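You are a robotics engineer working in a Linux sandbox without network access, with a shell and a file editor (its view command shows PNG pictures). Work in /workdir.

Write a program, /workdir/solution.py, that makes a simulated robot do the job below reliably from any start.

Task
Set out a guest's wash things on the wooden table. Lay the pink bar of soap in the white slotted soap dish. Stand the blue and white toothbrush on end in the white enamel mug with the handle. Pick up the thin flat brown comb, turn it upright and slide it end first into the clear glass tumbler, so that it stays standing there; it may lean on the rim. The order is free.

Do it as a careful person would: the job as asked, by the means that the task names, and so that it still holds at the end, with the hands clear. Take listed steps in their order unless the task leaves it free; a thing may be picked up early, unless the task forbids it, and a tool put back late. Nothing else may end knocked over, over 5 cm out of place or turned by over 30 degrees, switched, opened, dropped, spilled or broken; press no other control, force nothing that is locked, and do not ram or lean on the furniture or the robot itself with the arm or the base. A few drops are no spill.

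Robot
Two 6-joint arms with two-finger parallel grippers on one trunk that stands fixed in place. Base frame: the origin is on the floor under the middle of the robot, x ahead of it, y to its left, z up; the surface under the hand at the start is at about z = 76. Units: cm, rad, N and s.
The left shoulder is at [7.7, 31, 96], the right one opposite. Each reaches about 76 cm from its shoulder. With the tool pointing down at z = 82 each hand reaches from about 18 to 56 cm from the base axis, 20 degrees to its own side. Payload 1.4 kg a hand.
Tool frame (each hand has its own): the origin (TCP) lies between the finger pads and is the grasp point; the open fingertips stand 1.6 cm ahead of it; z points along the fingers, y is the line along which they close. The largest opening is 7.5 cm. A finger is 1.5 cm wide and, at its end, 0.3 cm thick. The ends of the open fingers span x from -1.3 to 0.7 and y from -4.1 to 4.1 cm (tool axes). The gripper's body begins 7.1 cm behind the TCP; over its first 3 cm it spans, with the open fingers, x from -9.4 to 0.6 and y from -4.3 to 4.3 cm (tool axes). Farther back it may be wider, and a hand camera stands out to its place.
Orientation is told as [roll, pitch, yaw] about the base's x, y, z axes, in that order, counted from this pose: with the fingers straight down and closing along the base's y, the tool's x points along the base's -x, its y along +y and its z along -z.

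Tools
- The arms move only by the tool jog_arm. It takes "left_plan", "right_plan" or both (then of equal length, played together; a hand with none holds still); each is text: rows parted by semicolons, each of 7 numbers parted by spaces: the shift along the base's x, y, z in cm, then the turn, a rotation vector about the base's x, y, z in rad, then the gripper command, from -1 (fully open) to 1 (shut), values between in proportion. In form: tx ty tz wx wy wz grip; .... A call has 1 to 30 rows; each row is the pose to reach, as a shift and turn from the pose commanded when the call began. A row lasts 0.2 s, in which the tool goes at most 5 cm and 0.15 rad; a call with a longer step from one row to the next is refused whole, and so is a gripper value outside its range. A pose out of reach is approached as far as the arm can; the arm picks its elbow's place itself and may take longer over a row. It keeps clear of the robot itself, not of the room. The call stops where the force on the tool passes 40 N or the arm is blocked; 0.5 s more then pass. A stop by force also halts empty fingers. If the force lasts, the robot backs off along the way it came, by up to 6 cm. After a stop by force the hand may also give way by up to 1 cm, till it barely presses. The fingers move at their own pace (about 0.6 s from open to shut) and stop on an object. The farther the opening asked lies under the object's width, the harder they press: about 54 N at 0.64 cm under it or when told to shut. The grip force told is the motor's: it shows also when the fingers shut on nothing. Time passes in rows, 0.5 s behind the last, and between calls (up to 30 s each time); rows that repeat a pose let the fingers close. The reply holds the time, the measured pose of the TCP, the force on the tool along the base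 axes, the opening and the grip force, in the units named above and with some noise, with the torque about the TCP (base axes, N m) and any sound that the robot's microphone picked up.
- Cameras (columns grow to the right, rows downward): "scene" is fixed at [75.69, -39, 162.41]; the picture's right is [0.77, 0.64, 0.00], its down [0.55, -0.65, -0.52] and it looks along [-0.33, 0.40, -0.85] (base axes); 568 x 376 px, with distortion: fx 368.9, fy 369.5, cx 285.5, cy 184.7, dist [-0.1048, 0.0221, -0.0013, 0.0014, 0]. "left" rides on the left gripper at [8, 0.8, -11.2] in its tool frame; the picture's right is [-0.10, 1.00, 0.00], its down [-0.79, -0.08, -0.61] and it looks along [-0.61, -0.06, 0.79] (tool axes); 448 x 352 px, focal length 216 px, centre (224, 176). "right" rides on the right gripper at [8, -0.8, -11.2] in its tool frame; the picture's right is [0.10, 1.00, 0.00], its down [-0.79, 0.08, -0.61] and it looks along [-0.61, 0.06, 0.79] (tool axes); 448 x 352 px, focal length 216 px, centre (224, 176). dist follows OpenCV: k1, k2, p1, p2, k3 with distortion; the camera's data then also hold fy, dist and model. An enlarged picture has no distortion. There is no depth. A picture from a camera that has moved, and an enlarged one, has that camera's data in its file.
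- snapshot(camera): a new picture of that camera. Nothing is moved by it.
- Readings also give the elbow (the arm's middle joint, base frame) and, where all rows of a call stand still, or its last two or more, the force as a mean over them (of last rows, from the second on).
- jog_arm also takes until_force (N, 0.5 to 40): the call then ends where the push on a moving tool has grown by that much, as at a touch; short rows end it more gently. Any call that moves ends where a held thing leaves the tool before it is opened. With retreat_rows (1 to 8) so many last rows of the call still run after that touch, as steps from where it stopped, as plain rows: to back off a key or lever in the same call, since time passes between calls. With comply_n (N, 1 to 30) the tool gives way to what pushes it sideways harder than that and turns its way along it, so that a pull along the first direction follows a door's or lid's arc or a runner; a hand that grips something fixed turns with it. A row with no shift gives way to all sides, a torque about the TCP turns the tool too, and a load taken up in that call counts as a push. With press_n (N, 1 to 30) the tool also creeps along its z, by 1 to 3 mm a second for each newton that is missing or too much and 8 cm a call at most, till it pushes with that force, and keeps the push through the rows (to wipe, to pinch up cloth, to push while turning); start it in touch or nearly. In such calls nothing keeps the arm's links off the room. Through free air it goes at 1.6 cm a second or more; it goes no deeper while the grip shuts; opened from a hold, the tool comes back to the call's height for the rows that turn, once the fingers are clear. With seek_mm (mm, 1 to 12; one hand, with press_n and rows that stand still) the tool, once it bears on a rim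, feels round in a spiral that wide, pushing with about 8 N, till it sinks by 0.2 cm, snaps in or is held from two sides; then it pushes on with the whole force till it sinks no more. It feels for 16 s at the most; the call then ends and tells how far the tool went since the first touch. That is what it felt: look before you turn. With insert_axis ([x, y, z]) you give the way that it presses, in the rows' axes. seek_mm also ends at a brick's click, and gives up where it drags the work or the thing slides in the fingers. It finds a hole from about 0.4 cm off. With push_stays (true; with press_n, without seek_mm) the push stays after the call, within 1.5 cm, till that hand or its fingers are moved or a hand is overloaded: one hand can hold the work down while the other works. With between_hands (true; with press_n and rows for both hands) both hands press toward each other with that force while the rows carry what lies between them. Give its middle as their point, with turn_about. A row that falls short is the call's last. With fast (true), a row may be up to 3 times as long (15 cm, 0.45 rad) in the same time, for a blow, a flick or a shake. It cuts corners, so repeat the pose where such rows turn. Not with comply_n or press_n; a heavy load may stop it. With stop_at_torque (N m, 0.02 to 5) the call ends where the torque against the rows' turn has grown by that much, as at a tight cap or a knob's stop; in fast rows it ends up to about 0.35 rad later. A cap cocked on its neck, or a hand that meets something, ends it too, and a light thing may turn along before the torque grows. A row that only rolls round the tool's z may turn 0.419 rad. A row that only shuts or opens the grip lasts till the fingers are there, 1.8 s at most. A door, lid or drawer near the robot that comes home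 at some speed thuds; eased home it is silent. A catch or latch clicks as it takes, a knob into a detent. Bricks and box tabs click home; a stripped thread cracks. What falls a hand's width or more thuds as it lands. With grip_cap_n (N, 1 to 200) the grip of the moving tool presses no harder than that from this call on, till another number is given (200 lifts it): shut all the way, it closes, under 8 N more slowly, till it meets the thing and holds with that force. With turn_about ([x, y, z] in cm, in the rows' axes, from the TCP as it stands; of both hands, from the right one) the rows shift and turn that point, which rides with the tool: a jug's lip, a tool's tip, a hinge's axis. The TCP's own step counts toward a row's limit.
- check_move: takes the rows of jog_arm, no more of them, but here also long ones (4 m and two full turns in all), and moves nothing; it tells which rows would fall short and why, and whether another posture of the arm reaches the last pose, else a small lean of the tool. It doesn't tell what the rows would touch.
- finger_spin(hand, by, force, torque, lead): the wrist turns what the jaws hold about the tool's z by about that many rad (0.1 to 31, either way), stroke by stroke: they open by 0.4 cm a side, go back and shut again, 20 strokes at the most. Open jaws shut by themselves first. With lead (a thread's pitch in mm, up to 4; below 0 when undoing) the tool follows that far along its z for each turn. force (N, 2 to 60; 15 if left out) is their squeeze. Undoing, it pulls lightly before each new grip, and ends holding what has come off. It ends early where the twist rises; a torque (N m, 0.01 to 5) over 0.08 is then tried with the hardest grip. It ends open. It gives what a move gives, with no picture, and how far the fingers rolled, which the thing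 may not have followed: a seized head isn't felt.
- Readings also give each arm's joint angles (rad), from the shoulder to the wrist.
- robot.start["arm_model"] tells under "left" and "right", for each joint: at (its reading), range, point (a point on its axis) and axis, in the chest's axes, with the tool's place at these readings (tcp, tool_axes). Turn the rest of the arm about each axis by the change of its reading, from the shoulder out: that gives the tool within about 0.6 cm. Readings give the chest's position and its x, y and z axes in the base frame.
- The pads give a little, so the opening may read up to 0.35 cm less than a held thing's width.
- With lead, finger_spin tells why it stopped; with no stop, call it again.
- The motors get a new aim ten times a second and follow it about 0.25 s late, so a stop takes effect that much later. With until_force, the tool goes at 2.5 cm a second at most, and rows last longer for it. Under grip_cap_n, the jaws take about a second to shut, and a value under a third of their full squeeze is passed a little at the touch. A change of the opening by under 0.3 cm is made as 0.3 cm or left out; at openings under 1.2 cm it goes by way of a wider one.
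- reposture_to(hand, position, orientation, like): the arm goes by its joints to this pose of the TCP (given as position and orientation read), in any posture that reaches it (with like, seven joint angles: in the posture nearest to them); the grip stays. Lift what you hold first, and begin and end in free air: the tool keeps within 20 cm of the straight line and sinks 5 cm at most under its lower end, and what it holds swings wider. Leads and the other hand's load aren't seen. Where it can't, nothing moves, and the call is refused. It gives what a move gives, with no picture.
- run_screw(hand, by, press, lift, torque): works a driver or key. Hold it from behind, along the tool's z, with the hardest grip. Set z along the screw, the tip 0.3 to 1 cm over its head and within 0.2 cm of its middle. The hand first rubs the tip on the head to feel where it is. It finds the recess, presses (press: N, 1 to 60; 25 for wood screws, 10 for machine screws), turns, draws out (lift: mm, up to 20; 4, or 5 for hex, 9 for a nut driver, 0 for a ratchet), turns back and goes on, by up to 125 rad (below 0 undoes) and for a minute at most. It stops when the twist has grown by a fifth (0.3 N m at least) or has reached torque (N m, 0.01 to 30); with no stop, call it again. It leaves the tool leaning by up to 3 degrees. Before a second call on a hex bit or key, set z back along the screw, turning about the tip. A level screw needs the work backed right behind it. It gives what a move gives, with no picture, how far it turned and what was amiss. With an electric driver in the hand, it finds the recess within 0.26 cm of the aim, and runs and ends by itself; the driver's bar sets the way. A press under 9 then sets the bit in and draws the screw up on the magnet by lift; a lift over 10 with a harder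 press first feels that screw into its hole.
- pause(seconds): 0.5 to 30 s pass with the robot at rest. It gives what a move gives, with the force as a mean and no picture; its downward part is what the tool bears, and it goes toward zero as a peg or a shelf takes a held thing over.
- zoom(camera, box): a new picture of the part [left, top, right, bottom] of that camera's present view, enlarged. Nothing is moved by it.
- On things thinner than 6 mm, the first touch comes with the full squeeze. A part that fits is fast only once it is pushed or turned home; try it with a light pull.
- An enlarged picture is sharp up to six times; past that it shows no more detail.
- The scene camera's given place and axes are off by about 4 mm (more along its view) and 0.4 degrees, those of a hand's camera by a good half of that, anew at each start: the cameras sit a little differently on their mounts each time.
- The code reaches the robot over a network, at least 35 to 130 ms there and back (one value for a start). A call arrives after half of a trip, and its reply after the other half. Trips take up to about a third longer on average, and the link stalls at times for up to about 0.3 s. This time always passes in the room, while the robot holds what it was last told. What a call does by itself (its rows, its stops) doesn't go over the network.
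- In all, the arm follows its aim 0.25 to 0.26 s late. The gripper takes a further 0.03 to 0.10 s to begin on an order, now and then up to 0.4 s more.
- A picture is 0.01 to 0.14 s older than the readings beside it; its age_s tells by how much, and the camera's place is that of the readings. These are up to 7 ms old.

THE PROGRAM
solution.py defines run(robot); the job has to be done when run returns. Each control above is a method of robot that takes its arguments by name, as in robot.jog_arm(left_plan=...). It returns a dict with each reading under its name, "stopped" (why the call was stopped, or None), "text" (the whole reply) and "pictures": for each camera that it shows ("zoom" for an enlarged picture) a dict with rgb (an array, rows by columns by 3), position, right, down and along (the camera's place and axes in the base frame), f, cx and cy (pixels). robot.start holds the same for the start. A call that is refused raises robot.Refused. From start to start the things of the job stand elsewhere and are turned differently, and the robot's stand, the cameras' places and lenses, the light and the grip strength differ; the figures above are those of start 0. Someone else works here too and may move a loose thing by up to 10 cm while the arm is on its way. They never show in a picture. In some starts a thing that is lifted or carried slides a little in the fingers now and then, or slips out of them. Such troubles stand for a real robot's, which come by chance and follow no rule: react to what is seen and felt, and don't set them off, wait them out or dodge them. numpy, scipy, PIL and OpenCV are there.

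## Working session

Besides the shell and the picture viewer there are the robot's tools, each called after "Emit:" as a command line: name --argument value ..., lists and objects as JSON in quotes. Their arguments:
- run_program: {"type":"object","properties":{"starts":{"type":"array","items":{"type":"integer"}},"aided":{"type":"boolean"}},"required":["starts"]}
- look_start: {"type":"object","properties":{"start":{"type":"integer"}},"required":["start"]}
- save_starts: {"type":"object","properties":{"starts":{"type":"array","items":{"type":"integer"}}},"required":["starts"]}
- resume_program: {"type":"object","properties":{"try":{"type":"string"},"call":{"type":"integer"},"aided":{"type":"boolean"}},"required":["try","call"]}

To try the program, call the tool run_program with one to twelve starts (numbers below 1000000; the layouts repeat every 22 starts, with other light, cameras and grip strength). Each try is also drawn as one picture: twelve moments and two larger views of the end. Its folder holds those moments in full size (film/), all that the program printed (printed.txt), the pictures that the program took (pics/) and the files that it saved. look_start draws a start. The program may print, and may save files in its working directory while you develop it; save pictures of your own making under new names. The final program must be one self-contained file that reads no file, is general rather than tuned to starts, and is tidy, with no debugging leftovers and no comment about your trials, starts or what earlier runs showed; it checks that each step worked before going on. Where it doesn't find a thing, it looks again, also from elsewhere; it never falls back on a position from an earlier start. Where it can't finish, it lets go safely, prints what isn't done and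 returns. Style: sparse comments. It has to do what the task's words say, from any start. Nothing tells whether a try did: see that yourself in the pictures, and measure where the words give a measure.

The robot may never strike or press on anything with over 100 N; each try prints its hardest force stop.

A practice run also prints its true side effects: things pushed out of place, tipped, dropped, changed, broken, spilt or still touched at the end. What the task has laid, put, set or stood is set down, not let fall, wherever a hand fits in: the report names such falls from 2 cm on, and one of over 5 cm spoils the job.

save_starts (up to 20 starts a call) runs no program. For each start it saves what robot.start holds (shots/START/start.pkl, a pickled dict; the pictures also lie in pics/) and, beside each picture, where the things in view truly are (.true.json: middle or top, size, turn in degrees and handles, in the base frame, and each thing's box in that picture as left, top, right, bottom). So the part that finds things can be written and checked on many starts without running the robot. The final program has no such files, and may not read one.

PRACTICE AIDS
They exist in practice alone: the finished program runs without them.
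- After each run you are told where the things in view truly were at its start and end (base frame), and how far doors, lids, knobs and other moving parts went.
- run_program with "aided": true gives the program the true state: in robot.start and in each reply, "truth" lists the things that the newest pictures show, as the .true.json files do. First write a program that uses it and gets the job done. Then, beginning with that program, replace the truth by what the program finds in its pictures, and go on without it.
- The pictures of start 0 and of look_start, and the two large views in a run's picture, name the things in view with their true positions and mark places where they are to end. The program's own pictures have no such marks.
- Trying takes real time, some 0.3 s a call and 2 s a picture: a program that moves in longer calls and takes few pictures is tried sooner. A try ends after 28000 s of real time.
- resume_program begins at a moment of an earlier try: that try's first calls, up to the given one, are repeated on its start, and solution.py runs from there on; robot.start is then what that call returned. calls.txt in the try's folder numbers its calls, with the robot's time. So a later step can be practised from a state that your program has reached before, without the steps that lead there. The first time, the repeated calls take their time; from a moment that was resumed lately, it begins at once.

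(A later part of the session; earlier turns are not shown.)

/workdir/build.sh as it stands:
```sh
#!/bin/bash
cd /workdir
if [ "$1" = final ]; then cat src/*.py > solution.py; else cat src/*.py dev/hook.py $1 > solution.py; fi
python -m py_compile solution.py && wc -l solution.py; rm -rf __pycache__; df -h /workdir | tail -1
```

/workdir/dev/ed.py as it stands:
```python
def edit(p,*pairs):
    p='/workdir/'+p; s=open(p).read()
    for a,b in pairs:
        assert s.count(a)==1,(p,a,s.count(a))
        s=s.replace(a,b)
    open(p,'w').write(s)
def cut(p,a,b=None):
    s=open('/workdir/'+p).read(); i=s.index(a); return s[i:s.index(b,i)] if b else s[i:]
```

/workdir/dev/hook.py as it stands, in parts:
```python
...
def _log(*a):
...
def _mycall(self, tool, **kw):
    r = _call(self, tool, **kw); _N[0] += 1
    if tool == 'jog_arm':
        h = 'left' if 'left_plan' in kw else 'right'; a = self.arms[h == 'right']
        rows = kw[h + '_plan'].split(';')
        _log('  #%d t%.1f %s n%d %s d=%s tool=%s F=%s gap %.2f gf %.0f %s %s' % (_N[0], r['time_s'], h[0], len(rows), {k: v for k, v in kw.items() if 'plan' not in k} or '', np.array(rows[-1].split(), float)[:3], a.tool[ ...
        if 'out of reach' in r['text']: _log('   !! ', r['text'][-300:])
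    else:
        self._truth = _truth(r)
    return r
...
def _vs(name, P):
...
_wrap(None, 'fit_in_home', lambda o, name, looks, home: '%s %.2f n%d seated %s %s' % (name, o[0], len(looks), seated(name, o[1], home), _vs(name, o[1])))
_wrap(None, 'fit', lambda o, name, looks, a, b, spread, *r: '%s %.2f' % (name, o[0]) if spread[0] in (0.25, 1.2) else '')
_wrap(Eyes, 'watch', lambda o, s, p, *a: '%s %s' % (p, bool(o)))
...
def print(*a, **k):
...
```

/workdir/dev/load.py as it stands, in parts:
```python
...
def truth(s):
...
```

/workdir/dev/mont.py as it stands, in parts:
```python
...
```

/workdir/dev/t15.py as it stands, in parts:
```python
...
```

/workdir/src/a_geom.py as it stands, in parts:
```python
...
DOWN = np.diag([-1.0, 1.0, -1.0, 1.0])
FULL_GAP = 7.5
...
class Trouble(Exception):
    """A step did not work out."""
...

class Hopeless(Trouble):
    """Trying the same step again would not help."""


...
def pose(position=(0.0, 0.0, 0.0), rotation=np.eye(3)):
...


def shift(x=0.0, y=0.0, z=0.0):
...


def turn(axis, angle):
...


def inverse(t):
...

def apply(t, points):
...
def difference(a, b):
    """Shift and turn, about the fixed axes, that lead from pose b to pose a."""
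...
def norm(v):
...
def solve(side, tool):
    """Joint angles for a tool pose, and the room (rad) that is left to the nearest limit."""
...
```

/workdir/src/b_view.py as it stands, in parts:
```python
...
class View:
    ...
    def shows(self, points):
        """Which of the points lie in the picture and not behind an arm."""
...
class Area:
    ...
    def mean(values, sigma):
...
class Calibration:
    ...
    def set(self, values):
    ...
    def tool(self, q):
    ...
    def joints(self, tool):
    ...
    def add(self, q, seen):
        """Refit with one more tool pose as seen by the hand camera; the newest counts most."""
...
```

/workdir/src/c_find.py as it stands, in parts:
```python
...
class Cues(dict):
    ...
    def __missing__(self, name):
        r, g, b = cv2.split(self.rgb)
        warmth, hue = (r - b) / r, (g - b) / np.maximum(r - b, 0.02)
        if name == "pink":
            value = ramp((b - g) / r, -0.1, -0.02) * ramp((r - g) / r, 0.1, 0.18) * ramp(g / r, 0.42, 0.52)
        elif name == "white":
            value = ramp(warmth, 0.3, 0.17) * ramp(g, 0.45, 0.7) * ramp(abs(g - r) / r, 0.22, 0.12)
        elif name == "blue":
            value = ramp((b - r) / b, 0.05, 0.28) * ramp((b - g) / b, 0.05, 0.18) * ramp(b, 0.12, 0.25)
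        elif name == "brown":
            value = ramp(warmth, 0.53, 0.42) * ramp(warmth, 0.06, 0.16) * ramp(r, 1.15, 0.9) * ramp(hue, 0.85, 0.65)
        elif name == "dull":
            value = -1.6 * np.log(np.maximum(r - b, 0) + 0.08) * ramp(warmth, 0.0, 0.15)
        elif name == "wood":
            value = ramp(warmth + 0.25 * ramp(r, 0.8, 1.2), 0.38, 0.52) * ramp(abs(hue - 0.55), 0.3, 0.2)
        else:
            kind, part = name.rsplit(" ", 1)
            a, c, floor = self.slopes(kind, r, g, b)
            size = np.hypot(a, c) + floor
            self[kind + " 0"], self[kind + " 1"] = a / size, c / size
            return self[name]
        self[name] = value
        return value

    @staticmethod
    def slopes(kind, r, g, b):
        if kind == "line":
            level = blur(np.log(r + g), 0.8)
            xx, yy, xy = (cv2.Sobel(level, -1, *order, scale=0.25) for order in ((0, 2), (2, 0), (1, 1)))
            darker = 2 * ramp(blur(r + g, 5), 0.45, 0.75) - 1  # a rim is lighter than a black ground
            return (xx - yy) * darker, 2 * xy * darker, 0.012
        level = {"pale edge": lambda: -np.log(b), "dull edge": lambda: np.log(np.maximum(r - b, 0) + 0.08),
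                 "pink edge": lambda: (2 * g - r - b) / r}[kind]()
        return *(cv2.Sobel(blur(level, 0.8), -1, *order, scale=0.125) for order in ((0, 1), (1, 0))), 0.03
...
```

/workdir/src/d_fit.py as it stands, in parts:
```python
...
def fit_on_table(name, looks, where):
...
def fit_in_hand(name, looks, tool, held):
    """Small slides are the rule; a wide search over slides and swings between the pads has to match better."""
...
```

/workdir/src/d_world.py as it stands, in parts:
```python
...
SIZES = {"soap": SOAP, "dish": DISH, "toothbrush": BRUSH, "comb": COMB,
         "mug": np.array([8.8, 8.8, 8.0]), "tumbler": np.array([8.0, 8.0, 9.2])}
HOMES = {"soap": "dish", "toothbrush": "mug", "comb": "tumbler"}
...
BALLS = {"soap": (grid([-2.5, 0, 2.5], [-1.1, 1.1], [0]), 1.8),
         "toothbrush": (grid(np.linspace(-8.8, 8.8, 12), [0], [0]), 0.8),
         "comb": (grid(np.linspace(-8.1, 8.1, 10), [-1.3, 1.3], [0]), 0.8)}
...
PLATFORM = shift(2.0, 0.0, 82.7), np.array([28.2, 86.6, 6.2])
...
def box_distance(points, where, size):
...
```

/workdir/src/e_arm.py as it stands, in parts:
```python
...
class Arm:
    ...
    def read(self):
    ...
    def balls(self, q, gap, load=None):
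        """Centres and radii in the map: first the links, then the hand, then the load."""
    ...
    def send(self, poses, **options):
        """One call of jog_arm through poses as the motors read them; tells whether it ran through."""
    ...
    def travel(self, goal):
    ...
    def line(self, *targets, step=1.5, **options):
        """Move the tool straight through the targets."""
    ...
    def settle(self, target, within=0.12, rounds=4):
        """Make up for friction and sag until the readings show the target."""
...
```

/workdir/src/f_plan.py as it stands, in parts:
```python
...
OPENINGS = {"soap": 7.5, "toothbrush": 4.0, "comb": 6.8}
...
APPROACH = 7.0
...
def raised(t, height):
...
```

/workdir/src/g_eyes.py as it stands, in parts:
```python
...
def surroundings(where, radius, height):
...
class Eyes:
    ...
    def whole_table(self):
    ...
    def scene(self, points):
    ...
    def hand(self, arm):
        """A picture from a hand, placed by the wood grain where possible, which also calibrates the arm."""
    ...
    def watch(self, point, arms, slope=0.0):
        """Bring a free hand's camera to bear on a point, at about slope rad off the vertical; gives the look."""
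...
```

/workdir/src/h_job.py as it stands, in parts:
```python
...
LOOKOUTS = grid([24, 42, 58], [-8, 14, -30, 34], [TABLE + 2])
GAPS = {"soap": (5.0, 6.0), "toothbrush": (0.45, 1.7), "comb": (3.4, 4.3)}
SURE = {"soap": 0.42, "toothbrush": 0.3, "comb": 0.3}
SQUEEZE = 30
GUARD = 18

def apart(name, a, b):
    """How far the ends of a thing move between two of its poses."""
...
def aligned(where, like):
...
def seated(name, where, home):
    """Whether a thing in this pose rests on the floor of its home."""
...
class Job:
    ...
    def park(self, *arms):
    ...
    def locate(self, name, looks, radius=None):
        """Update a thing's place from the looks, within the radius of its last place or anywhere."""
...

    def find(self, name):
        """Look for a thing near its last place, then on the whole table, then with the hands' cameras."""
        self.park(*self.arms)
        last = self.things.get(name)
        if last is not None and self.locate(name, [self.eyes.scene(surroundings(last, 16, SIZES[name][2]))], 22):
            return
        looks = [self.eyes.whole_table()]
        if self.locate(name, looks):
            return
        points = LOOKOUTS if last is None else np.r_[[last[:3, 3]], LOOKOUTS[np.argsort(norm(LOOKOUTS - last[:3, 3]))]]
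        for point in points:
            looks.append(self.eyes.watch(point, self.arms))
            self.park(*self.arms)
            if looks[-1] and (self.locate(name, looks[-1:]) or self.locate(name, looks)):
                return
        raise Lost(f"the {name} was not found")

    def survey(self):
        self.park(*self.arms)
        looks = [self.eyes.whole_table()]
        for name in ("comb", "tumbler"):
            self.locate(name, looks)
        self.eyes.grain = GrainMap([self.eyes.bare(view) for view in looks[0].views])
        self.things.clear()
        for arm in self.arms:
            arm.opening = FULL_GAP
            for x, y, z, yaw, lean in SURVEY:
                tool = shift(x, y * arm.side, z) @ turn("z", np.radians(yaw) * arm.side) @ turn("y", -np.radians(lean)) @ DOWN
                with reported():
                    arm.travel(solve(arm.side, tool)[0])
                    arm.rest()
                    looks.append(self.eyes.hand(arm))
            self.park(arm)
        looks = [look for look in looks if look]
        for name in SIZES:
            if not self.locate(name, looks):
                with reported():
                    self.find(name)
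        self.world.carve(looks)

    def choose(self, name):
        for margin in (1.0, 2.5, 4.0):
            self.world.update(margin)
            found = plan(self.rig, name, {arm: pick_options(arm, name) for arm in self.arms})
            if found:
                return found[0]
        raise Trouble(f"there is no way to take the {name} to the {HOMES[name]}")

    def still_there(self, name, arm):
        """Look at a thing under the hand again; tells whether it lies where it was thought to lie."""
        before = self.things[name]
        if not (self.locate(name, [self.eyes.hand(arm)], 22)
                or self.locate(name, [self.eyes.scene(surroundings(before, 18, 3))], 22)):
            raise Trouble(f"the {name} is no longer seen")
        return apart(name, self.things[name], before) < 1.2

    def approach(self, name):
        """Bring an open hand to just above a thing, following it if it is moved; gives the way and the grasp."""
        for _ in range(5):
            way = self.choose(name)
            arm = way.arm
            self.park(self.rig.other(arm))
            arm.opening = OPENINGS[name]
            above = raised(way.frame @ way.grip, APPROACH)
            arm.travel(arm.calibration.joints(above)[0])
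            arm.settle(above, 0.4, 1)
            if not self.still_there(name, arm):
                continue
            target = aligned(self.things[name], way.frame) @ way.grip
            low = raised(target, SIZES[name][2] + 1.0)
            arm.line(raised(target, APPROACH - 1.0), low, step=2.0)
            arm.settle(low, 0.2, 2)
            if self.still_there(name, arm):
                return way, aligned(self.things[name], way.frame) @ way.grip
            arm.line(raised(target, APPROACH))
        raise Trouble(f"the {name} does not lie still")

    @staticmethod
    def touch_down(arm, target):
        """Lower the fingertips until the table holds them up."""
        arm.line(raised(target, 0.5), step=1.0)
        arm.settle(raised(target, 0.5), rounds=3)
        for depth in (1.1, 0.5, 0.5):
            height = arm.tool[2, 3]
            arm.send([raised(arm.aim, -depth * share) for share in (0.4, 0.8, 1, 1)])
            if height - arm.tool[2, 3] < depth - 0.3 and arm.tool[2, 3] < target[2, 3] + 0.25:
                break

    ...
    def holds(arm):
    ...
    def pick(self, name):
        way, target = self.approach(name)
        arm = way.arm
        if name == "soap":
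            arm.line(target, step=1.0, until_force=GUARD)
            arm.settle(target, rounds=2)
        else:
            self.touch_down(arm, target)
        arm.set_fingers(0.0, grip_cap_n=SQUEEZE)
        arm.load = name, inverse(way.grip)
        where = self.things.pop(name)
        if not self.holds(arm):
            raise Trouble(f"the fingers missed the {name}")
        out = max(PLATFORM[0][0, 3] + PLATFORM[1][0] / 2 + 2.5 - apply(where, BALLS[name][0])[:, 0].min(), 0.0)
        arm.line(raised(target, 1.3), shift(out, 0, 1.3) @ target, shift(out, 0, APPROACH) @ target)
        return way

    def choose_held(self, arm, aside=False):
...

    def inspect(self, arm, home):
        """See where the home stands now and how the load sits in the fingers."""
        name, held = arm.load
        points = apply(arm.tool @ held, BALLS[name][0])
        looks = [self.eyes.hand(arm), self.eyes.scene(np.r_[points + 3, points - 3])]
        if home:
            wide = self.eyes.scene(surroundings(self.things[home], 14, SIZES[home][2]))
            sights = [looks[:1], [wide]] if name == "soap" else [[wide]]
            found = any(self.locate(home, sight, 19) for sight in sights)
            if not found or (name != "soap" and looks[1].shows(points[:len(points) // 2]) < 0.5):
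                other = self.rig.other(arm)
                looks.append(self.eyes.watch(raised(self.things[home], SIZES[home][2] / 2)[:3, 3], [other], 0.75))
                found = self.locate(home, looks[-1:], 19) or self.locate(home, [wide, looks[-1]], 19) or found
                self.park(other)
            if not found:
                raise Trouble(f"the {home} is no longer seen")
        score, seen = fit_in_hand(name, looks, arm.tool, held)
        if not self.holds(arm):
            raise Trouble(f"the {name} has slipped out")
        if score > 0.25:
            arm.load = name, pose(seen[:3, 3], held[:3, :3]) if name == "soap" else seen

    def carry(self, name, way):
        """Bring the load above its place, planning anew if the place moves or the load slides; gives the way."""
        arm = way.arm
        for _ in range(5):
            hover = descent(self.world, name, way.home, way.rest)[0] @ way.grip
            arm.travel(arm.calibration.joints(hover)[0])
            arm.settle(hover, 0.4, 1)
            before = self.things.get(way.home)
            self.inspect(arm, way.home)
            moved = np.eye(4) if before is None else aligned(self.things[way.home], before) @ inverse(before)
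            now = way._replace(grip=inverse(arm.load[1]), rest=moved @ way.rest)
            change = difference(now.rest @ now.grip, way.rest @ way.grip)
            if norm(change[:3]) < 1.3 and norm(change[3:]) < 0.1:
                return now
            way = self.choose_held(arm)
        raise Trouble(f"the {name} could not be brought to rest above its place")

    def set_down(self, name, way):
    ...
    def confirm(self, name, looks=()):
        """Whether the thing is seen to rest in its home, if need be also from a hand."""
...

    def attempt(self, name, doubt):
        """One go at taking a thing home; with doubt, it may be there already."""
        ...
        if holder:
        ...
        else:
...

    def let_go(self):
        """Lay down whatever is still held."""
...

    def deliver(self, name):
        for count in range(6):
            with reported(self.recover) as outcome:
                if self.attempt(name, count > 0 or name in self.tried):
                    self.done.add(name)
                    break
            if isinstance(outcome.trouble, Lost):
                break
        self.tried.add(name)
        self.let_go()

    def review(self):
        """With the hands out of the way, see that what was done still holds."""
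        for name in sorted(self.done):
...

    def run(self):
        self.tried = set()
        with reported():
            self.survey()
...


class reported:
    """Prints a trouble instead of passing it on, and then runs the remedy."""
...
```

View /workdir/dev/m.png

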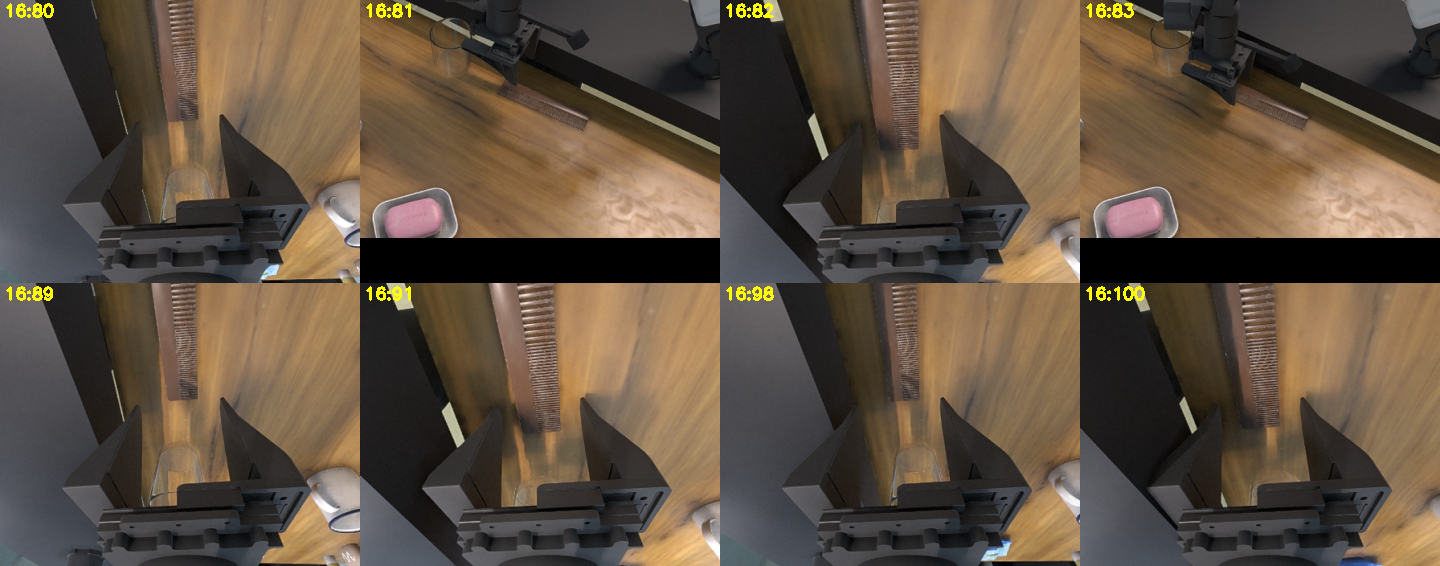

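```bash
cd /workdir && for r in runs/013_start{4,10,16} runs/010_start{2,3,5,11,15}; do echo "== $r"; grep -B4 "grip_cap_n" $r/log.txt | grep -E "d=\[ ?0\. +0\. +-|grip_cap" | sed -E 's/ +/ /g' | cut -c1-130 | head -8; done; cat runs/01[0-3]*/log.txt | grep "^register" | python -c "
import sys,numpy as np,re
L=[l for l in sys.stdin]; print(len(L), sum('FAIL' in l for l in L))
"
```

```text
== runs/013_start4
 #43 t78.4 l n3 {'grip_cap_n': 30} d=[0. 0. 0.] tool=[52.02 16.92 77.86] F=[-5. 3. 2.] gap 5.39 gf 31 
 #77 t133.5 r n4 d=[ 0. 0. -1.1] tool=[ 42.9 -30.81 77.45] F=[-3. 1. 3.] gap 4.00 gf 0 
 #78 t135.9 r n3 {'grip_cap_n': 30} d=[0. 0. 0.] tool=[ 42.87 -30.75 77.47] F=[-0. 0. 3.] gap 0.81 gf 37 
== runs/013_start10
 #49 t77.5 l n3 {'grip_cap_n': 30} d=[0. 0. 0.] tool=[59.52 24.82 77.88] F=[-15. -0. 2.] gap 5.41 gf 28 
 #75 t112.4 r n4 d=[ 0. 0. -1.1] tool=[ 26.95 -25.7 77.35] F=[1. 2. 4.] gap 4.00 gf 0 
 #76 t113.8 r n4 d=[ 0. 0. -0.5] tool=[ 26.97 -25.69 77.33] F=[-1. 0. 9.] gap 3.99 gf 0 
 #77 t116.4 r n3 {'grip_cap_n': 30} d=[0. 0. 0.] tool=[ 26.97 -25.78 77.33] F=[2. 0. 7.] gap 0.87 gf 37 
== runs/013_start16
 #42 t74.8 l n3 {'grip_cap_n': 30} d=[0. 0. 0.] tool=[31.1 17.1 77.93] F=[ 1. -1. 1.] gap 5.41 gf 28 
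 #69 t115.1 r n4 d=[ 0. 0. -1.1] tool=[ 21.33 -29.69 77.73] F=[-1. 2. 11.] gap 4.00 gf 0 
 #70 t117.5 r n3 {'grip_cap_n': 30} d=[0. 0. 0.] tool=[ 21.32 -29.69 77.72] F=[ 3. 3. 10.] gap 0.94 gf 33 
 #100 t170.0 r n4 d=[ 0. 0. -1.1] tool=[ 28.04 -34.46 77.62] F=[-4. 0. 8.] gap 4.07 gf 0 
 #101 t172.4 r n3 {'grip_cap_n': 30} d=[0. 0. 0.] tool=[ 28.18 -34.44 77.64] F=[-2. -1. 8.] gap 0.90 gf 32 
 #262 t500.7 l n4 d=[ 0. 0. -1.1] tool=[22.6 2.66 77.46] F=[ 0. -0. 1.] gap 6.79 gf 0 
 #263 t504.1 l n3 {'grip_cap_n': 30} d=[0. 0. 0.] tool=[22.44 2.77 77.38] F=[-1. 0. 1.] gap 0.00 gf 0 
 #289 t553.2 l n4 d=[ 0. 0. -1.1] tool=[23.97 2.89 77.36] F=[-1. -1. 2.] gap 6.86 gf 0 
== runs/010_start2
 #48 t79.5 l n3 {'grip_cap_n': 30} d=[0. 0. 0.] tool=[43.18 7.59 77.89] F=[-2. 1. 0.] gap 5.37 gf 27 
 #85 t121.0 r n4 d=[ 0. 0. -1.1] tool=[ 28.77 -39.1 77.38] F=[-0. 0. 7.] gap 3.99 gf 0 
 #86 t123.7 r n3 {'grip_cap_n': 30} d=[0. 0. 0.] tool=[ 28.86 -39.07 77.4 ] F=[ 0. -0. 6.] gap 0.87 gf 33 
 #118 t161.1 r n4 d=[ 0. 0. -1.1] tool=[31.12 1.31 77.71] F=[-1. -2. 4.] gap 6.84 gf 0 
 #119 t163.5 r n3 {'grip_cap_n': 30} d=[0. 0. 0.] tool=[30.97 1.15 77.71] F=[-1. -3. 4.] gap 3.90 gf 30 
== runs/010_start3
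 #53 t82.8 r n3 {'grip_cap_n': 30} d=[0. 0. 0.] tool=[48.58 19.38 77.29] F=[-2. -3. 1.] gap 5.40 gf 27 
 #85 t116.5 r n4 d=[ 0. 0. -1.1] tool=[ 23.56 -33.96 77.23] F=[-1. -1. 4.] gap 3.89 gf 0 
 #86 t117.9 r n4 d=[ 0. 0. -0.5] tool=[ 23.6 -33.98 77.14] F=[-2. -0. 9.] gap 3.88 gf 0 
 #87 t120.5 r n3 {'grip_cap_n': 30} d=[0. 0. 0.] tool=[ 23.71 -33.96 77.13] F=[ 0. -2. 9.] gap 0.96 gf 38 
 #115 t151.4 r n4 d=[ 0. 0. -1.1] tool=[ 41.35 -24.73 77.26] F=[-1. 0. 3.] gap 3.95 gf 0 
 #116 t152.8 r n4 d=[ 0. 0. -0.5] tool=[ 41.38 -24.74 77.21] F=[-2. -0. 6.] gap 3.95 gf 0 
 #117 t155.3 r n3 {'grip_cap_n': 30} d=[0. 0. 0.] tool=[ 41.26 -24.81 77.2 ] F=[-1. 0. 6.] gap 0.84 gf 42 
 #154 t200.0 l n4 d=[ 0. 0. -1.1] tool=[30.2 6.39 77.56] F=[-0. -0. 2.] gap 6.80 gf 0 
== runs/010_start5
 #46 t72.9 l n3 {'grip_cap_n': 30} d=[0. 0. 0.] tool=[52.17 23.16 78.01] F=[-0. 1. 2.] gap 5.40 gf 26 
 #79 t110.0 r n4 d=[ 0. 0. -1.1] tool=[ 27.17 -29.59 77.68] F=[-2. 0. 8.] gap 4.00 gf 0 
 #80 t112.9 r n3 {'grip_cap_n': 30} d=[0. 0. 0.] tool=[ 27.14 -29.72 77.68] F=[-5. -0. 9.] gap 0.76 gf 42 
 #115 t155.1 l n4 d=[ 0. 0. -1.1] tool=[26.51 8.75 77.27] F=[-0. 0. 4.] gap 6.72 gf 0 
 #116 t156.4 l n4 d=[ 0. 0. -0.5] tool=[26.46 8.71 77.2 ] F=[1. 0. 8.] gap 6.69 gf 0 
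 #117 t158.9 l n3 {'grip_cap_n': 30} d=[0. 0. 0.] tool=[26.41 8.67 77.2 ] F=[1. 1. 7.] gap 3.92 gf 27 
== runs/010_start11
 #55 t86.8 l n3 {'grip_cap_n': 30} d=[0. 0. 0.] tool=[38.13 19.18 77.92] F=[ 2. -0. -0.] gap 5.40 gf 26 
 #86 t125.3 r n4 d=[ 0. 0. -1.1] tool=[ 21.57 -23.61 77.71] F=[-1. -3. 12.] gap 4.00 gf 0 
 #87 t128.0 r n3 {'grip_cap_n': 30} d=[0. 0. 0.] tool=[ 21.57 -23.56 77.71] F=[ 2. -4. 8.] gap 0.94 gf 28 
 #116 t164.8 r n4 d=[ 0. 0. -1.1] tool=[ 29.63 -29.84 77.57] F=[0. 1. 5.] gap 4.03 gf 0 
 #117 t167.4 r n3 {'grip_cap_n': 30} d=[0. 0. 0.] tool=[ 29.5 -29.81 77.56] F=[0. 0. 3.] gap 0.86 gf 36 
 #149 t207.7 l n4 d=[ 0. 0. -1.1] tool=[30.37 15.36 77.51] F=[ 0. -1. 5.] gap 6.70 gf 0 
 #150 t210.2 l n3 {'grip_cap_n': 30} d=[0. 0. 0.] tool=[30.19 15.44 77.48] F=[ 2. -0. 4.] gap 3.89 gf 25 
== runs/010_start15
 #48 t80.1 l n3 {'grip_cap_n': 30} d=[0. 0. 0.] tool=[46.41 23.52 77.93] F=[0. 0. 2.] gap 5.41 gf 27 
 #80 t120.7 r n4 d=[ 0. 0. -1.1] tool=[ 43.94 -18.59 77.26] F=[-0. 0. 4.] gap 3.98 gf 0 
 #81 t122.1 r n4 d=[ 0. 0. -0.5] tool=[ 43.94 -18.59 77.22] F=[-0. 0. 8.] gap 3.98 gf 0 
 #82 t124.5 r n3 {'grip_cap_n': 30} d=[0. 0. 0.] tool=[ 43.99 -18.56 77.23] F=[-0. 0. 6.] gap 0.94 gf 33 
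 #118 t167.1 l n4 d=[ 0. 0. -1.1] tool=[37.65 19.58 77.73] F=[-0. 1. 2.] gap 6.71 gf 0 
 #119 t169.7 l n3 {'grip_cap_n': 30} d=[0. 0. 0.] tool=[37.11 19.35 77.78] F=[0. 0. 3.] gap 3.91 gf 28 
447 24
```

```bash
cd /workdir && cat dev/t21.py; sed -n 1,200p dev/t17.py | head -30
```

```text
import sys; a=sys.argv; sys.argv=['x']; exec(open('/workdir/dev/t17.py').read()); sys.argv=a
for run in sys.argv[1:]:
    S=pickle.load(open(run+'/shots.pkl','rb')); o=run[5:]
    k=next(i for i,x in enumerate(S) if len(x['things'])==6)
    for name in HOMES:
        P=S[k]['things'][name]; s,Q=fit_on_table(name,[lk(S[0])],P); o+='\n  %s tab %.2f'%(name[:5],s); n=0
        for i,x in enumerate(S[:45]):
            if x['kind'] in SIDES and name in x['things'] and i>8:
                a=x['arms'][x['kind']=='right']; P=x['things'][name]
                if norm(a['tool'][:2,3]-P[:2,3])<7.5 and a['tool'][2,3]<87 and P[2,3]<77.6 and not a['load'] and n<2:
                    s,Q=fit_on_table(name,[lk(x)],P); d=difference(inverse(P)@Q,np.eye(4)); n+=1
                    neg=max(fit_on_table(name,[lk(x)],P@shift(*t)@turn('z',r))[0] for t,r in (((0,4),0),((-4,-3),.3),((3,3),-.3)))
                    o+=' | %d %.2f (%.1f %.1f %.0f) neg %.2f'%(i,s,d[0],d[1],57*d[5],neg)
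    print(o)
for run,i,j in (('runs/013_start16',32,34),('runs/013_start1',15,17)):
    S=pickle.load(open(run+'/shots.pkl','rb')); x=S[i]; a=x['arms'][x['kind']=='right']; name=a['load'][0]
    for looks in ([lk(x)],[lk(x),lk(S[j])]):
        t=time.time(); s,H=fit_in_hand(name,looks,a['tool'],a['load'][1]); P=a['tool']@H
        print(name,'%.2f'%s,P[:3,3],np.degrees(np.arccos(P[2,2])).round(),S[j]['truth'][TN[name]][:3],'%.1fs'%(time.time()-t))
__name__='x'; exec(open('/workdir/dev/t15.py').read())
TN={'soap':'bar of soap','toothbrush':'toothbrush','comb':'comb','dish':'soap dish','mug':'enamel mug','tumbler':'tumbler'}
SP=np.array([0.7,0.12,0.25,0.025,0.2,0.025])
def lk(x,g=None):
    vs=[mk(d) for d in x['views']]
    for v in vs:
        v.sight=999*np.ones_like(v.clear); c=v.clear
        for side,a in zip((1.,-1.),x['arms']):
            t,l,r=chain(side,solve(side,a['tool'])[0]); h,hr=hand_balls(a['gap']); v.hide(np.r_[l,apply(a['tool'],h)],np.r_[r,hr])
        v.clear=c
    return Look(vs,x['gains'] if g is None else g)
def draw(v,name,P,col,im):
    for c in SHAPES[name][0]:
        pts=np.pad(c.points+c.normals*c.radius,((0,0),(0,1)))
        if c.cue=='stripes' or (c.cue=='teeth' and abs(c.points[0,1])<1): continue
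        for u in v.project(apply(P,pts))[0]:
            if abs(u).max()<2000: cv2.circle(im,tuple(np.round(u).astype(int).tolist()),1,col,-1)
def cases(name,runs):
  for run in runs:
    S=pickle.load(open(run+'/shots.pkl','rb')); gains={}
    for i,x in enumerate(S):
        if x['kind'] in SIDES:
            a=x['arms'][x['kind']=='right']
            if not a['load']:
                if i<9: gains[x['kind']]=x['gains']
            elif a['load'][0]==name and i+1<len(S): yield run,i,x,S[i+1],a,gains[x['kind']]
if sys.argv[0].endswith('t17.py'):
  name=sys.argv[1]; ims=[];lab=[]; rng=np.random.default_rng(1)
  for run,i,x,y,a,g in cases(name,sys.argv[2:]):
    P=a['tool']@a['load'][1]; piv=a['tool']@shift(z=1.0)
```

```bash
cd /workdir && cat > /tmp/e1.py <<'EOF'
exec(open('/workdir/dev/ed.py').read())
edit('src/c_find.py',(cut('src/c_find.py','        elif name == "dull":','        elif name == "wood":'),''))
H='src/h_job.py'
edit(H,
('SQUEEZE = 30\n','LYING = {"soap": 0.4, "toothbrush": 0.42, "comb": 0.3}\nSQUEEZES = {"soap": 30, "toothbrush": 45, "comb": 30}\n'),
('grip_cap_n=SQUEEZE)','grip_cap_n=SQUEEZES[name])'),
(cut(H,'    def find(self','    def survey'),'''    def spot(self, name):
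        """Look for a thing with the scene camera, near its last place and then on the whole table."""
        self.park(*self.arms)
        last = self.things.get(name)
        if last is not None and self.locate(name, [self.eyes.scene(surroundings(last, 16, SIZES[name][2]))], 22):
            return True
        return self.locate(name, [self.eyes.whole_table()])

    def hunt(self, name):
        """Look for a thing with the hands' cameras, all over the table."""
        looks, last = [self.eyes.whole_table()], self.things.get(name)
        points = LOOKOUTS if last is None else np.r_[[last[:3, 3]], LOOKOUTS[np.argsort(norm(LOOKOUTS - last[:3, 3]))]]
        for point in points:
            looks.append(self.eyes.watch(point, self.arms))
            self.park(*self.arms)
            if looks[-1] and (self.locate(name, looks[-1:]) or self.locate(name, looks)):
                return
        raise Hopeless(f"the {name} was not found")

    def find(self, name):
        if not self.spot(name):
            self.hunt(name)

'''),
('raise Trouble(f"there is no way to take the {name}','raise Hopeless(f"there is no way to take the {name}'),
(cut(H,'    def still_there','    @staticmethod\n    def touch_down'),'''    def still_there(self, name, arm):
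        """Look at a thing under the hand again; tells whether it lies where it was thought to lie."""
        before = self.things[name]
        looks = [self.eyes.hand(arm)]
        score, where = fit_on_table(name, looks, before)
        if score < LYING[name]:
            score, where = fit_on_table(name, [self.eyes.scene(surroundings(before, 12, 3))], before)
        if score < LYING[name] or apart(name, where, before) > 1.3:
            return False
        self.things[name] = where
        return True

    def approach(self, name):
        """Bring an open hand to just above a thing, following it if it is moved; gives the way and the grasp."""
        for _ in range(4):
            way = self.choose(name)
            arm = way.arm
            self.park(self.rig.other(arm))
            arm.opening = OPENINGS[name]
            above = raised(way.frame @ way.grip, APPROACH)
            arm.travel(arm.calibration.joints(above)[0])
            arm.settle(above, 0.4, 1)
            if self.still_there(name, arm):
                target = aligned(self.things[name], way.frame) @ way.grip
                low = raised(target, SIZES[name][2] + 1.0)
                arm.line(raised(target, APPROACH - 1.0), low, step=2.0)
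                arm.settle(low, 0.2, 2)
                if self.still_there(name, arm):
                    return way, aligned(self.things[name], way.frame) @ way.grip
                arm.line(raised(target, APPROACH))
            self.find(name)
        raise Trouble(f"the {name} does not lie still")

'''),
(cut(H,'        for depth in (1.1','    @staticmethod\n    def holds'),'''        for depth in (1.0, 0.5, 0.5, 0.5, 0.5):
            height = arm.tool[2, 3]
            arm.send([raised(arm.aim, -depth * share) for share in (0.5, 1, 1)])
            if depth < 1.0 and height - arm.tool[2, 3] < 0.15:
                break

'''),
(cut(H,'    def inspect','    def carry'),'''    def inspect(self, arm, home):
        """See where the home stands now and how the load sits in the fingers."""
        name, held = arm.load
        points = apply(arm.tool @ held, BALLS[name][0])
        region = np.r_[points + 5, points - 5, surroundings(self.things[home], 12, 0) if home else points]
        looks = [self.eyes.hand(arm), self.eyes.scene(region)]
        found = not home or any(self.locate(home, [look], 19) for look in looks[name != "soap":])
        score, seen = fit_in_hand(name, looks, arm.tool, held)
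        hidden = name != "soap" and looks[1].views[0].shows(points[:len(points) // 2]).mean() < 0.5
        if not found or score < HELD[name] or (home and hidden):
            other = self.rig.other(arm)
            middle = points.mean(0) if found else self.things[home][:3, 3]
            looks.append(self.eyes.watch((middle + self.things.get(home, arm.tool)[:3, 3]) / 2, [other], 0.75))
            self.park(other)
            found = found or self.locate(home, looks[2:], 19) or self.locate(home, looks[1:], 19)
            score, seen = fit_in_hand(name, looks, arm.tool, held)
        if not self.holds(arm):
            raise Trouble(f"the {name} has slipped out")
        if score > 0.7 * HELD[name]:
            arm.load = name, pose(seen[:3, 3], held[:3, :3]) if name == "soap" else seen
        elif home:
            raise Unsure(f"it is not clear how the {name} sits in the fingers")
        if not found:
            raise Unsure(f"the {home} is no longer seen")

'''),
('SURE = {','HELD = {"soap": 0.22, "toothbrush": 0.36, "comb": 0.32}\nSURE = {'),
(cut(H,'    def attempt','    def let_go'),'''    def attempt(self, name):
        """One go at taking a thing home; tells whether it is there."""
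        holder = next((arm for arm in self.arms if arm.load), None)
        if holder:
            way = self.choose_held(holder)
        else:
            self.find(HOMES[name])
            spotted = self.spot(name)
            if (not spotted or seated(name, self.things[name], self.things[HOMES[name]])) and self.confirm(name):
                return True
            if not spotted:
                self.hunt(name)
            way = self.pick(name)
        way = self.carry(name, way)
        self.set_down(name, way)
        return bool(way.home) and self.confirm(name, [self.eyes.hand(way.arm)])

'''),
(cut(H,'    def deliver','    def review'),'''    def deliver(self, name):
        for _ in range(6):
            with reported(self.recover) as outcome:
                if self.attempt(name):
                    self.done.add(name)
                    break
            if isinstance(outcome.trouble, Hopeless):
                break
            if isinstance(outcome.trouble, Unsure):
                self.let_go()
        self.let_go()

'''),
('        self.tried = set()\n',''),
)
edit('src/a_geom.py',('class Hopeless(Trouble):','class Unsure(Trouble):\n    """The cameras do not show enough to go on with the load."""\n\n\nclass Hopeless(Trouble):'))
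edit('dev/hook.py',("lambda o, name, looks, a, b, spread, *r: '%s %.2f' % (name, o[0]) if spread[0] in (0.25, 1.2) else '')","lambda o, name, looks, a, b, spread, *r, **k: '%s %.2f' % (name, o[0]) if spread[0] in (0.25, 1.2) else '')\n_wrap(None, 'fit_on_table', lambda o, name, looks, w: '%s %.2f d=%s %s' % (name, o[0], (difference(inverse(w) @ o[1], np.eye(4)) * [1, 1, 1, 57, 57, 57])[[0, 1, 5]].round(1), _vs(name, o[1])))"),
("r['text'][-300:])","[l for l in r['text'].splitlines() if 'reach' in l or 'joint angles' in l])"))
EOF
python /tmp/e1.py && cat > dev/x2.py <<'EOF'


def run(robot):
    job = Job(robot); job.park(*job.arms)
    arm = job.arms[0]
    for y, z, yaw, lean in [(3, 79.2, -90, 0), (3, 77.4, -90, 0), (3, 84, -90, 0), (30, 77.4, 90, 0), (30, 77.4, -90, 0), (20, 77.4, 0, 0), (20, 77.4, -45, 0), (20, 77.4, 0, -30), (30, 77.4, 90, 30), (30, 77.4, -90, -30), (30, 77.4, -90, 30)]:
        base = shift(0, y, z) @ turn("z", np.radians(yaw)) @ turn("y", -np.radians(lean)) @ DOWN
        arm.opening = 6.8
        arm.travel(solve(1.0, shift(36, 0, 95 - z) @ base)[0])
        xs = np.arange(32, 17.1, -0.5)
        poses = np.array([shift(x) @ base for x in xs])
        rows = np.c_[difference(poses, arm.aim), np.full(len(poses), 1 - 2 * arm.opening / FULL_GAP)]
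        r = robot.check_move(left_plan=";".join(" ".join(f"{v:.3f}" for v in row) for row in rows))
        q, room = solve(1.0, poses)
        c, rad = arm.balls(q, 6.8)
        free = (box_distance(c, *PLATFORM) - rad)[:, 2:].min(1)
        _log('CASE', y, z, yaw, lean, 'free', free[::2].round(1), 'room', room[::4].round(2)); _log(r['text'][:700]); _log({k: v for k, v in r.items() if k not in ('text', 'pictures', 'truth')}.keys())
EOF
./build.sh dev/x2.py
```

```text
1727 solution.py
/dev/vda        252G  3.0G   79G   4% /
```

Emit:
run_program --starts '[16]' --aided true

```text
start 16: the program crashed; ended at 35 s after 17 calls; force stops 0; side effects: none; picture: runs/014_start16/film.png
truly, at the start (base frame, cm): bar of soap middle [31.4, 17.0, 77.5], turned -90.0 degrees; soap dish top [53.6, 1.7, 77.0], turned -41.0 degrees; toothbrush middle [22.7, -28.0, 76.8], turned -126.0 degrees; comb middle [22.2, 7.7, 76.2], turned 94.0 degrees; tumbler top [23.2, -12.1, 77.2], turned -72.0 degrees; tumbler middle [23.2, -12.1, 80.6], turned -72.0 degrees; enamel mug middle [51.0, -17.6, 80.0], turned 160.0 degrees; soap dish middle [53.6, 1.7, 77.2], turned -41.0 degrees; wipes pack flap middle [37.7, -55.3, 79.7], turned to -0.0 degrees (shut 0.0, open 176.0); wipes pack middle [37.7, -55.4, 77.8], turned -170.0 degrees; wet wipe middle [37.8, -55.8, 78.3], its own corners [[45.8, -49.2, 78.3], [28.0, -52.2, 78.3], [28.7, -55.9, 78.4], [46.4, -52.9, 78.4]], 66% lying open; sponge middle [50.0, 37.0, 77.6]
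truly, at the end (base frame, cm): bar of soap middle [31.4, 17.0, 77.5], turned -90.0 degrees; soap dish top [53.6, 1.7, 77.0], turned -41.0 degrees; toothbrush middle [22.7, -28.0, 76.8], turned -126.0 degrees; comb middle [22.2, 7.7, 76.2], turned 94.0 degrees; sponge middle [50.0, 37.0, 77.6]; soap dish middle [53.6, 1.7, 77.2], turned -41.0 degrees; wipes pack flap middle [37.7, -55.3, 79.7], turned to -0.0 degrees (shut 0.0, open 176.0); wet wipe middle [37.8, -55.8, 78.3], its own corners [[45.8, -49.2, 78.3], [28.0, -52.2, 78.3], [28.7, -55.9, 78.4], [46.4, -52.9, 78.4]], 66% lying open; wipes pack middle [37.7, -55.4, 77.8], turned -170.0 degrees; tumbler middle [23.2, -12.1, 80.6], turned -72.0 degrees; enamel mug middle [51.0, -17.6, 80.0], turned 160.0 degrees
truly, parts that move: wipes pack flap turns from 0 (shut) to 176 (open) degrees: -0 at the start, -0 to -0 on the way, -0 at the end
Traceback (most recent call last):
  File "solution.py", line 1719, in run
    arm.travel(solve(1.0, shift(36, 0, 95 - z) @ base)[0])
    ~~~~~~~~~~^^^^^^^^^^^^^^^^^^^^^^^^^^^^^^^^^^^^^^^^^^^^
  File "solution.py", line 961, in travel
    self.follow(path, 2.8 if self.load else 4.2)
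    ~~~~~~~~~~~^^^^^^^^^^^^^^^^^^^^^^^^^^^^^^^^^
  File "solution.py", line 954, in follow
    raise Stopped(f"the {self.name} arm was stopped: {self.rig.reading['stopped'] or 'out of reach'}")
<run_path>.Stopped: the left arm was stopped: out of reach
```

```bash
cd /workdir && cut -c1-420 runs/014_start16/log.txt
```

```text
  #1 t4.4 l n19  d=[-18.05  49.91   4.14] tool=[  8.9   54.36 100.53] F=[1. 4. 3.] gap 7.50 gf 0  
  #2 t7.6 r n13  d=[-23.16 -31.46   4.17] tool=[  9.   -54.51 100.56] F=[ 1. -3.  2.] gap 7.50 gf 0  
  #3 t13.2 l n25  d=[ 27.04 -51.42  -5.51] tool=[35.97  3.09 95.28] F=[-8.  8. -5.] gap 6.80 gf 0  
CASE 3 79.2 -90 0 free [ 9.6  8.7  7.7  6.7  5.7  4.7  3.7  2.7  1.7  0.7 -0.3 -1.3 -2.2 -2.5 -3.4] room [0.72 0.77 0.8  0.83 0.85 0.87 0.89 0.9 ]
left hand would fall short: row 21, 22, 23, 24, 25, 26, 27, 28, 29, 30 (row 21: the arm would meet the robot's body; short by 0.4 cm and 0.0 rad; no clear posture reaches the last pose from here)
dict_keys(['stopped', 'left hand would fall short'])
  #4 t14.2 l n1  d=[0. 0. 0.] tool=[36.    3.09 95.3 ] F=[-4.  5. -2.] gap 6.80 gf 0  
CASE 3 77.4 -90 0 free [ 9.5  8.7  7.7  6.7  5.7  4.7  3.7  2.7  1.7  0.7 -0.3 -1.3 -2.3 -3.3 -4. ] room [0.73 0.78 0.81 0.85 0.88 0.91 0.94 0.96]
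left hand would fall short: row 21, 22, 23, 24, 25, 26, 27, 28, 29, 30 (row 21: the arm would meet the robot's body; short by 0.4 cm and 0.0 rad; no clear posture reaches the last pose from here)
dict_keys(['stopped', 'left hand would fall short'])
  #5 t15.1 l n1  d=[0. 0. 0.] tool=[36.    3.09 95.3 ] F=[-4.  3. -2.] gap 6.80 gf 0  
CASE 3 84 -90 0 free [ 9.9  9.6  8.6  7.7  6.9  6.   5.   4.1  3.2  2.2  1.3  0.3 -0.4 -1.4 -2.2] room [0.59 0.62 0.64 0.66 0.68 0.7  0.71 0.72]
left hand would fall short: row 24, 25, 26, 27, 28, 29, 30 (row 24: the arm would meet the robot's body; short by 0.3 cm and 0.0 rad; no clear posture reaches the last pose from here)
dict_keys(['stopped', 'left hand would fall short'])
  #6 t21.0 l n26  d=[-0. 27.  0.] tool=[35.98 29.94 94.93] F=[-0. -1. -1.] gap 6.80 gf 0  
CASE 30 77.4 90 0 free [ 9.7  8.7  7.7  6.7  5.7  4.7  3.7  2.7  1.7  0.7 -0.3 -1.3 -2.3 -3.3 -4. ] room [0.66 0.6  0.52 0.44 0.36 0.28 0.21 0.14]
left hand would fall short: row 21, 22, 23, 24, 25, 26, 27, 28, 29, 30 (row 21: the arm would meet the robot's body; short by 0.4 cm and 0.0 rad; no clear posture reaches the last pose from here)
dict_keys(['stopped', 'left hand would fall short'])
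  #7 t26.9 l n26  d=[0. 0. 0.] tool=[36.04 30.09 94.94] F=[-1.  0. -0.] gap 6.80 gf 0  
CASE 30 77.4 -90 0 free [ 9.7  8.7  7.7  6.7  5.7  4.7  3.7  2.7  1.7  0.7 -0.3 -1.3 -2.3 -3.3 -4. ] room [0.66 0.6  0.52 0.44 0.36 0.28 0.21 0.14]
left hand would fall short: row 21, 22, 23, 24, 25, 26, 27, 28, 29, 30 (row 21: the arm would meet the robot's body; short by 0.4 cm and 0.0 rad; no clear posture reaches the last pose from here)
dict_keys(['stopped', 'left hand would fall short'])
  #8 t30.4 l n14  d=[  0. -10.   0.] tool=[35.88 20.06 95.11] F=[-5.  2. -1.] gap 6.80 gf 0  
CASE 20 77.4 0 0 free [5.9 5.  4.2 3.4 2.7 2.1 1.7 1.5 1.5 1.5 1.5 1.5 1.5 1.5 0.7] room [0.94 0.85 0.76 0.68 0.6  0.53 0.45 0.39]
left hand would fall short: row 30 (row 30: the arm would meet the robot's body; short by 0.5 cm and 0.0 rad; no clear posture reaches the last pose from here; it does with the tool turned by [-0.192, 0.192, 0.0] rad about the base axes)
dict_keys(['stopped', 'left hand would fall short'])
  #9 t32.7 l n8  d=[ 0. -0.  0.] tool=[36.02 19.99 95.1 ] F=[ 2. -1. -0.] gap 6.80 gf 0  
CASE 20 77.4 -45 0 free [ 8.2  7.3  6.4  5.5  4.6  3.8  3.1  2.4  1.9  1.6  1.4  0.4 -0.6 -1.6 -2.6] room [0.93 0.85 0.77 0.69 0.62 0.55 0.48 0.42]
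left hand would fall short: row 24, 25, 26, 27, 28, 29, 30 (row 24: the arm would meet the robot's body; short by 0.5 cm and 0.0 rad; no clear posture reaches the last pose from here)
dict_keys(['stopped', 'left hand would fall short'])
  #10 t34.5 l n9  d=[-0.  0.  0.] tool=[35.68 20.11 94.95] F=[-5.  1.  0.] gap 6.80 gf 0  
   !!  ['left_joint angles: [0.307, 0.562, 0.0, 1.292, 1.529, 1.518, -0.099]', 'left hand out of reach, approached as far as the arm can: row 5 (row 5: joint 4 at its end (1 is at the shoulder); short by 0.2 cm and 0.07 rad)', 'right_joint angles: [-1.452, -0.143, 0.0, 1.845, 1.204, 1.573, 0.0]']
```

```bash
cd /workdir && cat > dev/t23.py <<'EOF'
exec(open('/workdir/dev/load.py').read())
for s in range(22):
    T=truth(s); o='%2d'%s
    for n in SIZES:
        p=T[n]; o+=' | %s %4.1f %5.1f %4.0f'%(n[:4],p[0],p[1],np.degrees(p[2])%(360 if n=='toothbrush' else 180))
    print(o)
for s in (16,38):
    print(truth(s)['comb'])
EOF
python dev/t23.py
```

```text
 0 | soap 58.4  22.8  101 | dish 61.2   0.7  174 | toot 39.5 -26.6  276 | comb 34.1  13.7    7 | mug 58.5 -27.4    1 | tumb 35.6  -2.4   72
 1 | soap 33.2  22.0   90 | dish 56.4   9.8    5 | toot 23.0 -34.3  270 | comb 32.4  11.3   12 | mug 54.5  -7.4   34 | tumb 32.2 -15.5   64
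 2 | soap 43.4   6.9   85 | dish 54.7  -1.6  116 | toot 27.0 -37.2  307 | comb 32.7  -4.2  107 | mug 53.4 -36.8  142 | tumb 28.3 -19.3   82
 3 | soap 51.7  10.5   59 | dish 58.9  -2.3   16 | toot 24.9 -35.1  116 | comb 25.7   9.3  152 | mug 62.3 -25.7   95 | tumb 29.2 -16.8   10
 4 | soap 53.1  16.6   38 | dish 58.8  -0.3   43 | toot 31.5 -29.4  309 | comb 35.8   9.2    0 | mug 66.6 -21.3   35 | tumb 43.2 -13.5   94
 5 | soap 52.4  23.5   26 | dish 56.8   4.3   49 | toot 30.3 -32.0  143 | comb 24.3   3.6   68 | mug 53.7 -17.9   86 | tumb 37.2  -9.4   51
 6 | soap 57.9  30.3  149 | dish 64.6   8.3  128 | toot 50.7 -27.4  291 | comb 33.5   8.8   71 | mug 71.8 -21.8   81 | tumb 52.5  -7.9  137
 7 | soap 41.6  27.0   90 | dish 56.8   9.1  176 | toot 42.9 -20.2    6 | comb 32.0  14.6   92 | mug 60.2 -13.9   77 | tumb 37.6   0.3   88
 8 | soap 43.9  26.0   90 | dish 56.9  20.5    9 | toot 22.8 -27.3  271 | comb 25.7  17.3    4 | mug 53.5  -2.6   96 | tumb 26.5   2.5  145
 9 | soap 50.8  27.2   73 | dish 55.9  13.3  163 | toot 28.5 -27.4   37 | comb 38.6  19.3   96 | mug 49.3  -8.9  128 | tumb 30.5   2.6   43
10 | soap 60.1  24.5  117 | dish 58.6   0.8  127 | toot 23.9 -25.1  347 | comb 31.8   3.3   95 | mug 57.8 -28.4  174 | tumb 44.3   4.4  162
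11 | soap 41.5  26.8  112 | dish 49.0  12.5    0 | toot 21.9 -25.1  111 | comb 25.4  12.5   29 | mug 40.0 -13.1   65 | tumb 19.9  -7.3   87
12 | soap 47.1  22.0  136 | dish 55.1   7.3   57 | toot 34.8 -13.0  282 | comb 29.5  19.4   66 | mug 58.8 -21.7  124 | tumb 43.2 -11.0    0
13 | soap 43.4  16.7  162 | dish 58.0  17.9   76 | toot 31.1 -13.4  345 | comb 27.2  19.4  157 | mug 61.7 -11.1  145 | tumb 35.2   1.4   71
14 | soap 51.4  21.3  120 | dish 62.7   1.5  131 | toot 39.7 -25.1  259 | comb 27.9  12.8  136 | mug 59.4 -18.8  113 | tumb 25.4  -9.2   74
15 | soap 46.4  22.0   90 | dish 67.3   5.5  104 | toot 44.2 -20.8  100 | comb 38.2  14.1  101 | mug 61.3 -12.4   64 | tumb 39.7  -4.9    3
16 | soap 31.4  17.0   90 | dish 53.6   1.7  139 | toot 22.7 -28.0  234 | comb 22.2   7.7   94 | mug 52.4 -18.1  160 | tumb 23.2 -12.1  108
17 | soap 51.4  15.6  165 | dish 68.5   7.4  147 | toot 32.9 -17.0  172 | comb 33.2  16.2   72 | mug 52.3  -7.2  105 | tumb 38.9  -8.5   83
18 | soap 56.2  21.9  105 | dish 61.4   0.5   87 | toot 50.5 -31.0   53 | comb 40.8  11.6   22 | mug 66.4 -14.0   42 | tumb 50.2  -7.2   91
19 | soap 57.3  23.2   32 | dish 51.2 -11.6   90 | toot 39.4 -30.5  225 | comb 34.8  18.1   61 | mug 64.7 -15.3  120 | tumb 28.8 -13.4  126
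20 | soap 53.4  15.1   77 | dish 58.2   1.0   12 | toot 25.3 -20.4   38 | comb 40.6 -10.4   68 | mug 54.7 -31.0   25 | tumb 51.7 -12.2   81
21 | soap 40.1  28.9   32 | dish 55.5   9.8   86 | toot 39.6 -28.0   58 | comb 32.4  16.3   18 | mug 56.2  -8.5   16 | tumb 30.9  -1.4   43
[22.2   7.7   1.64]
[22.2   7.7   1.64]
```

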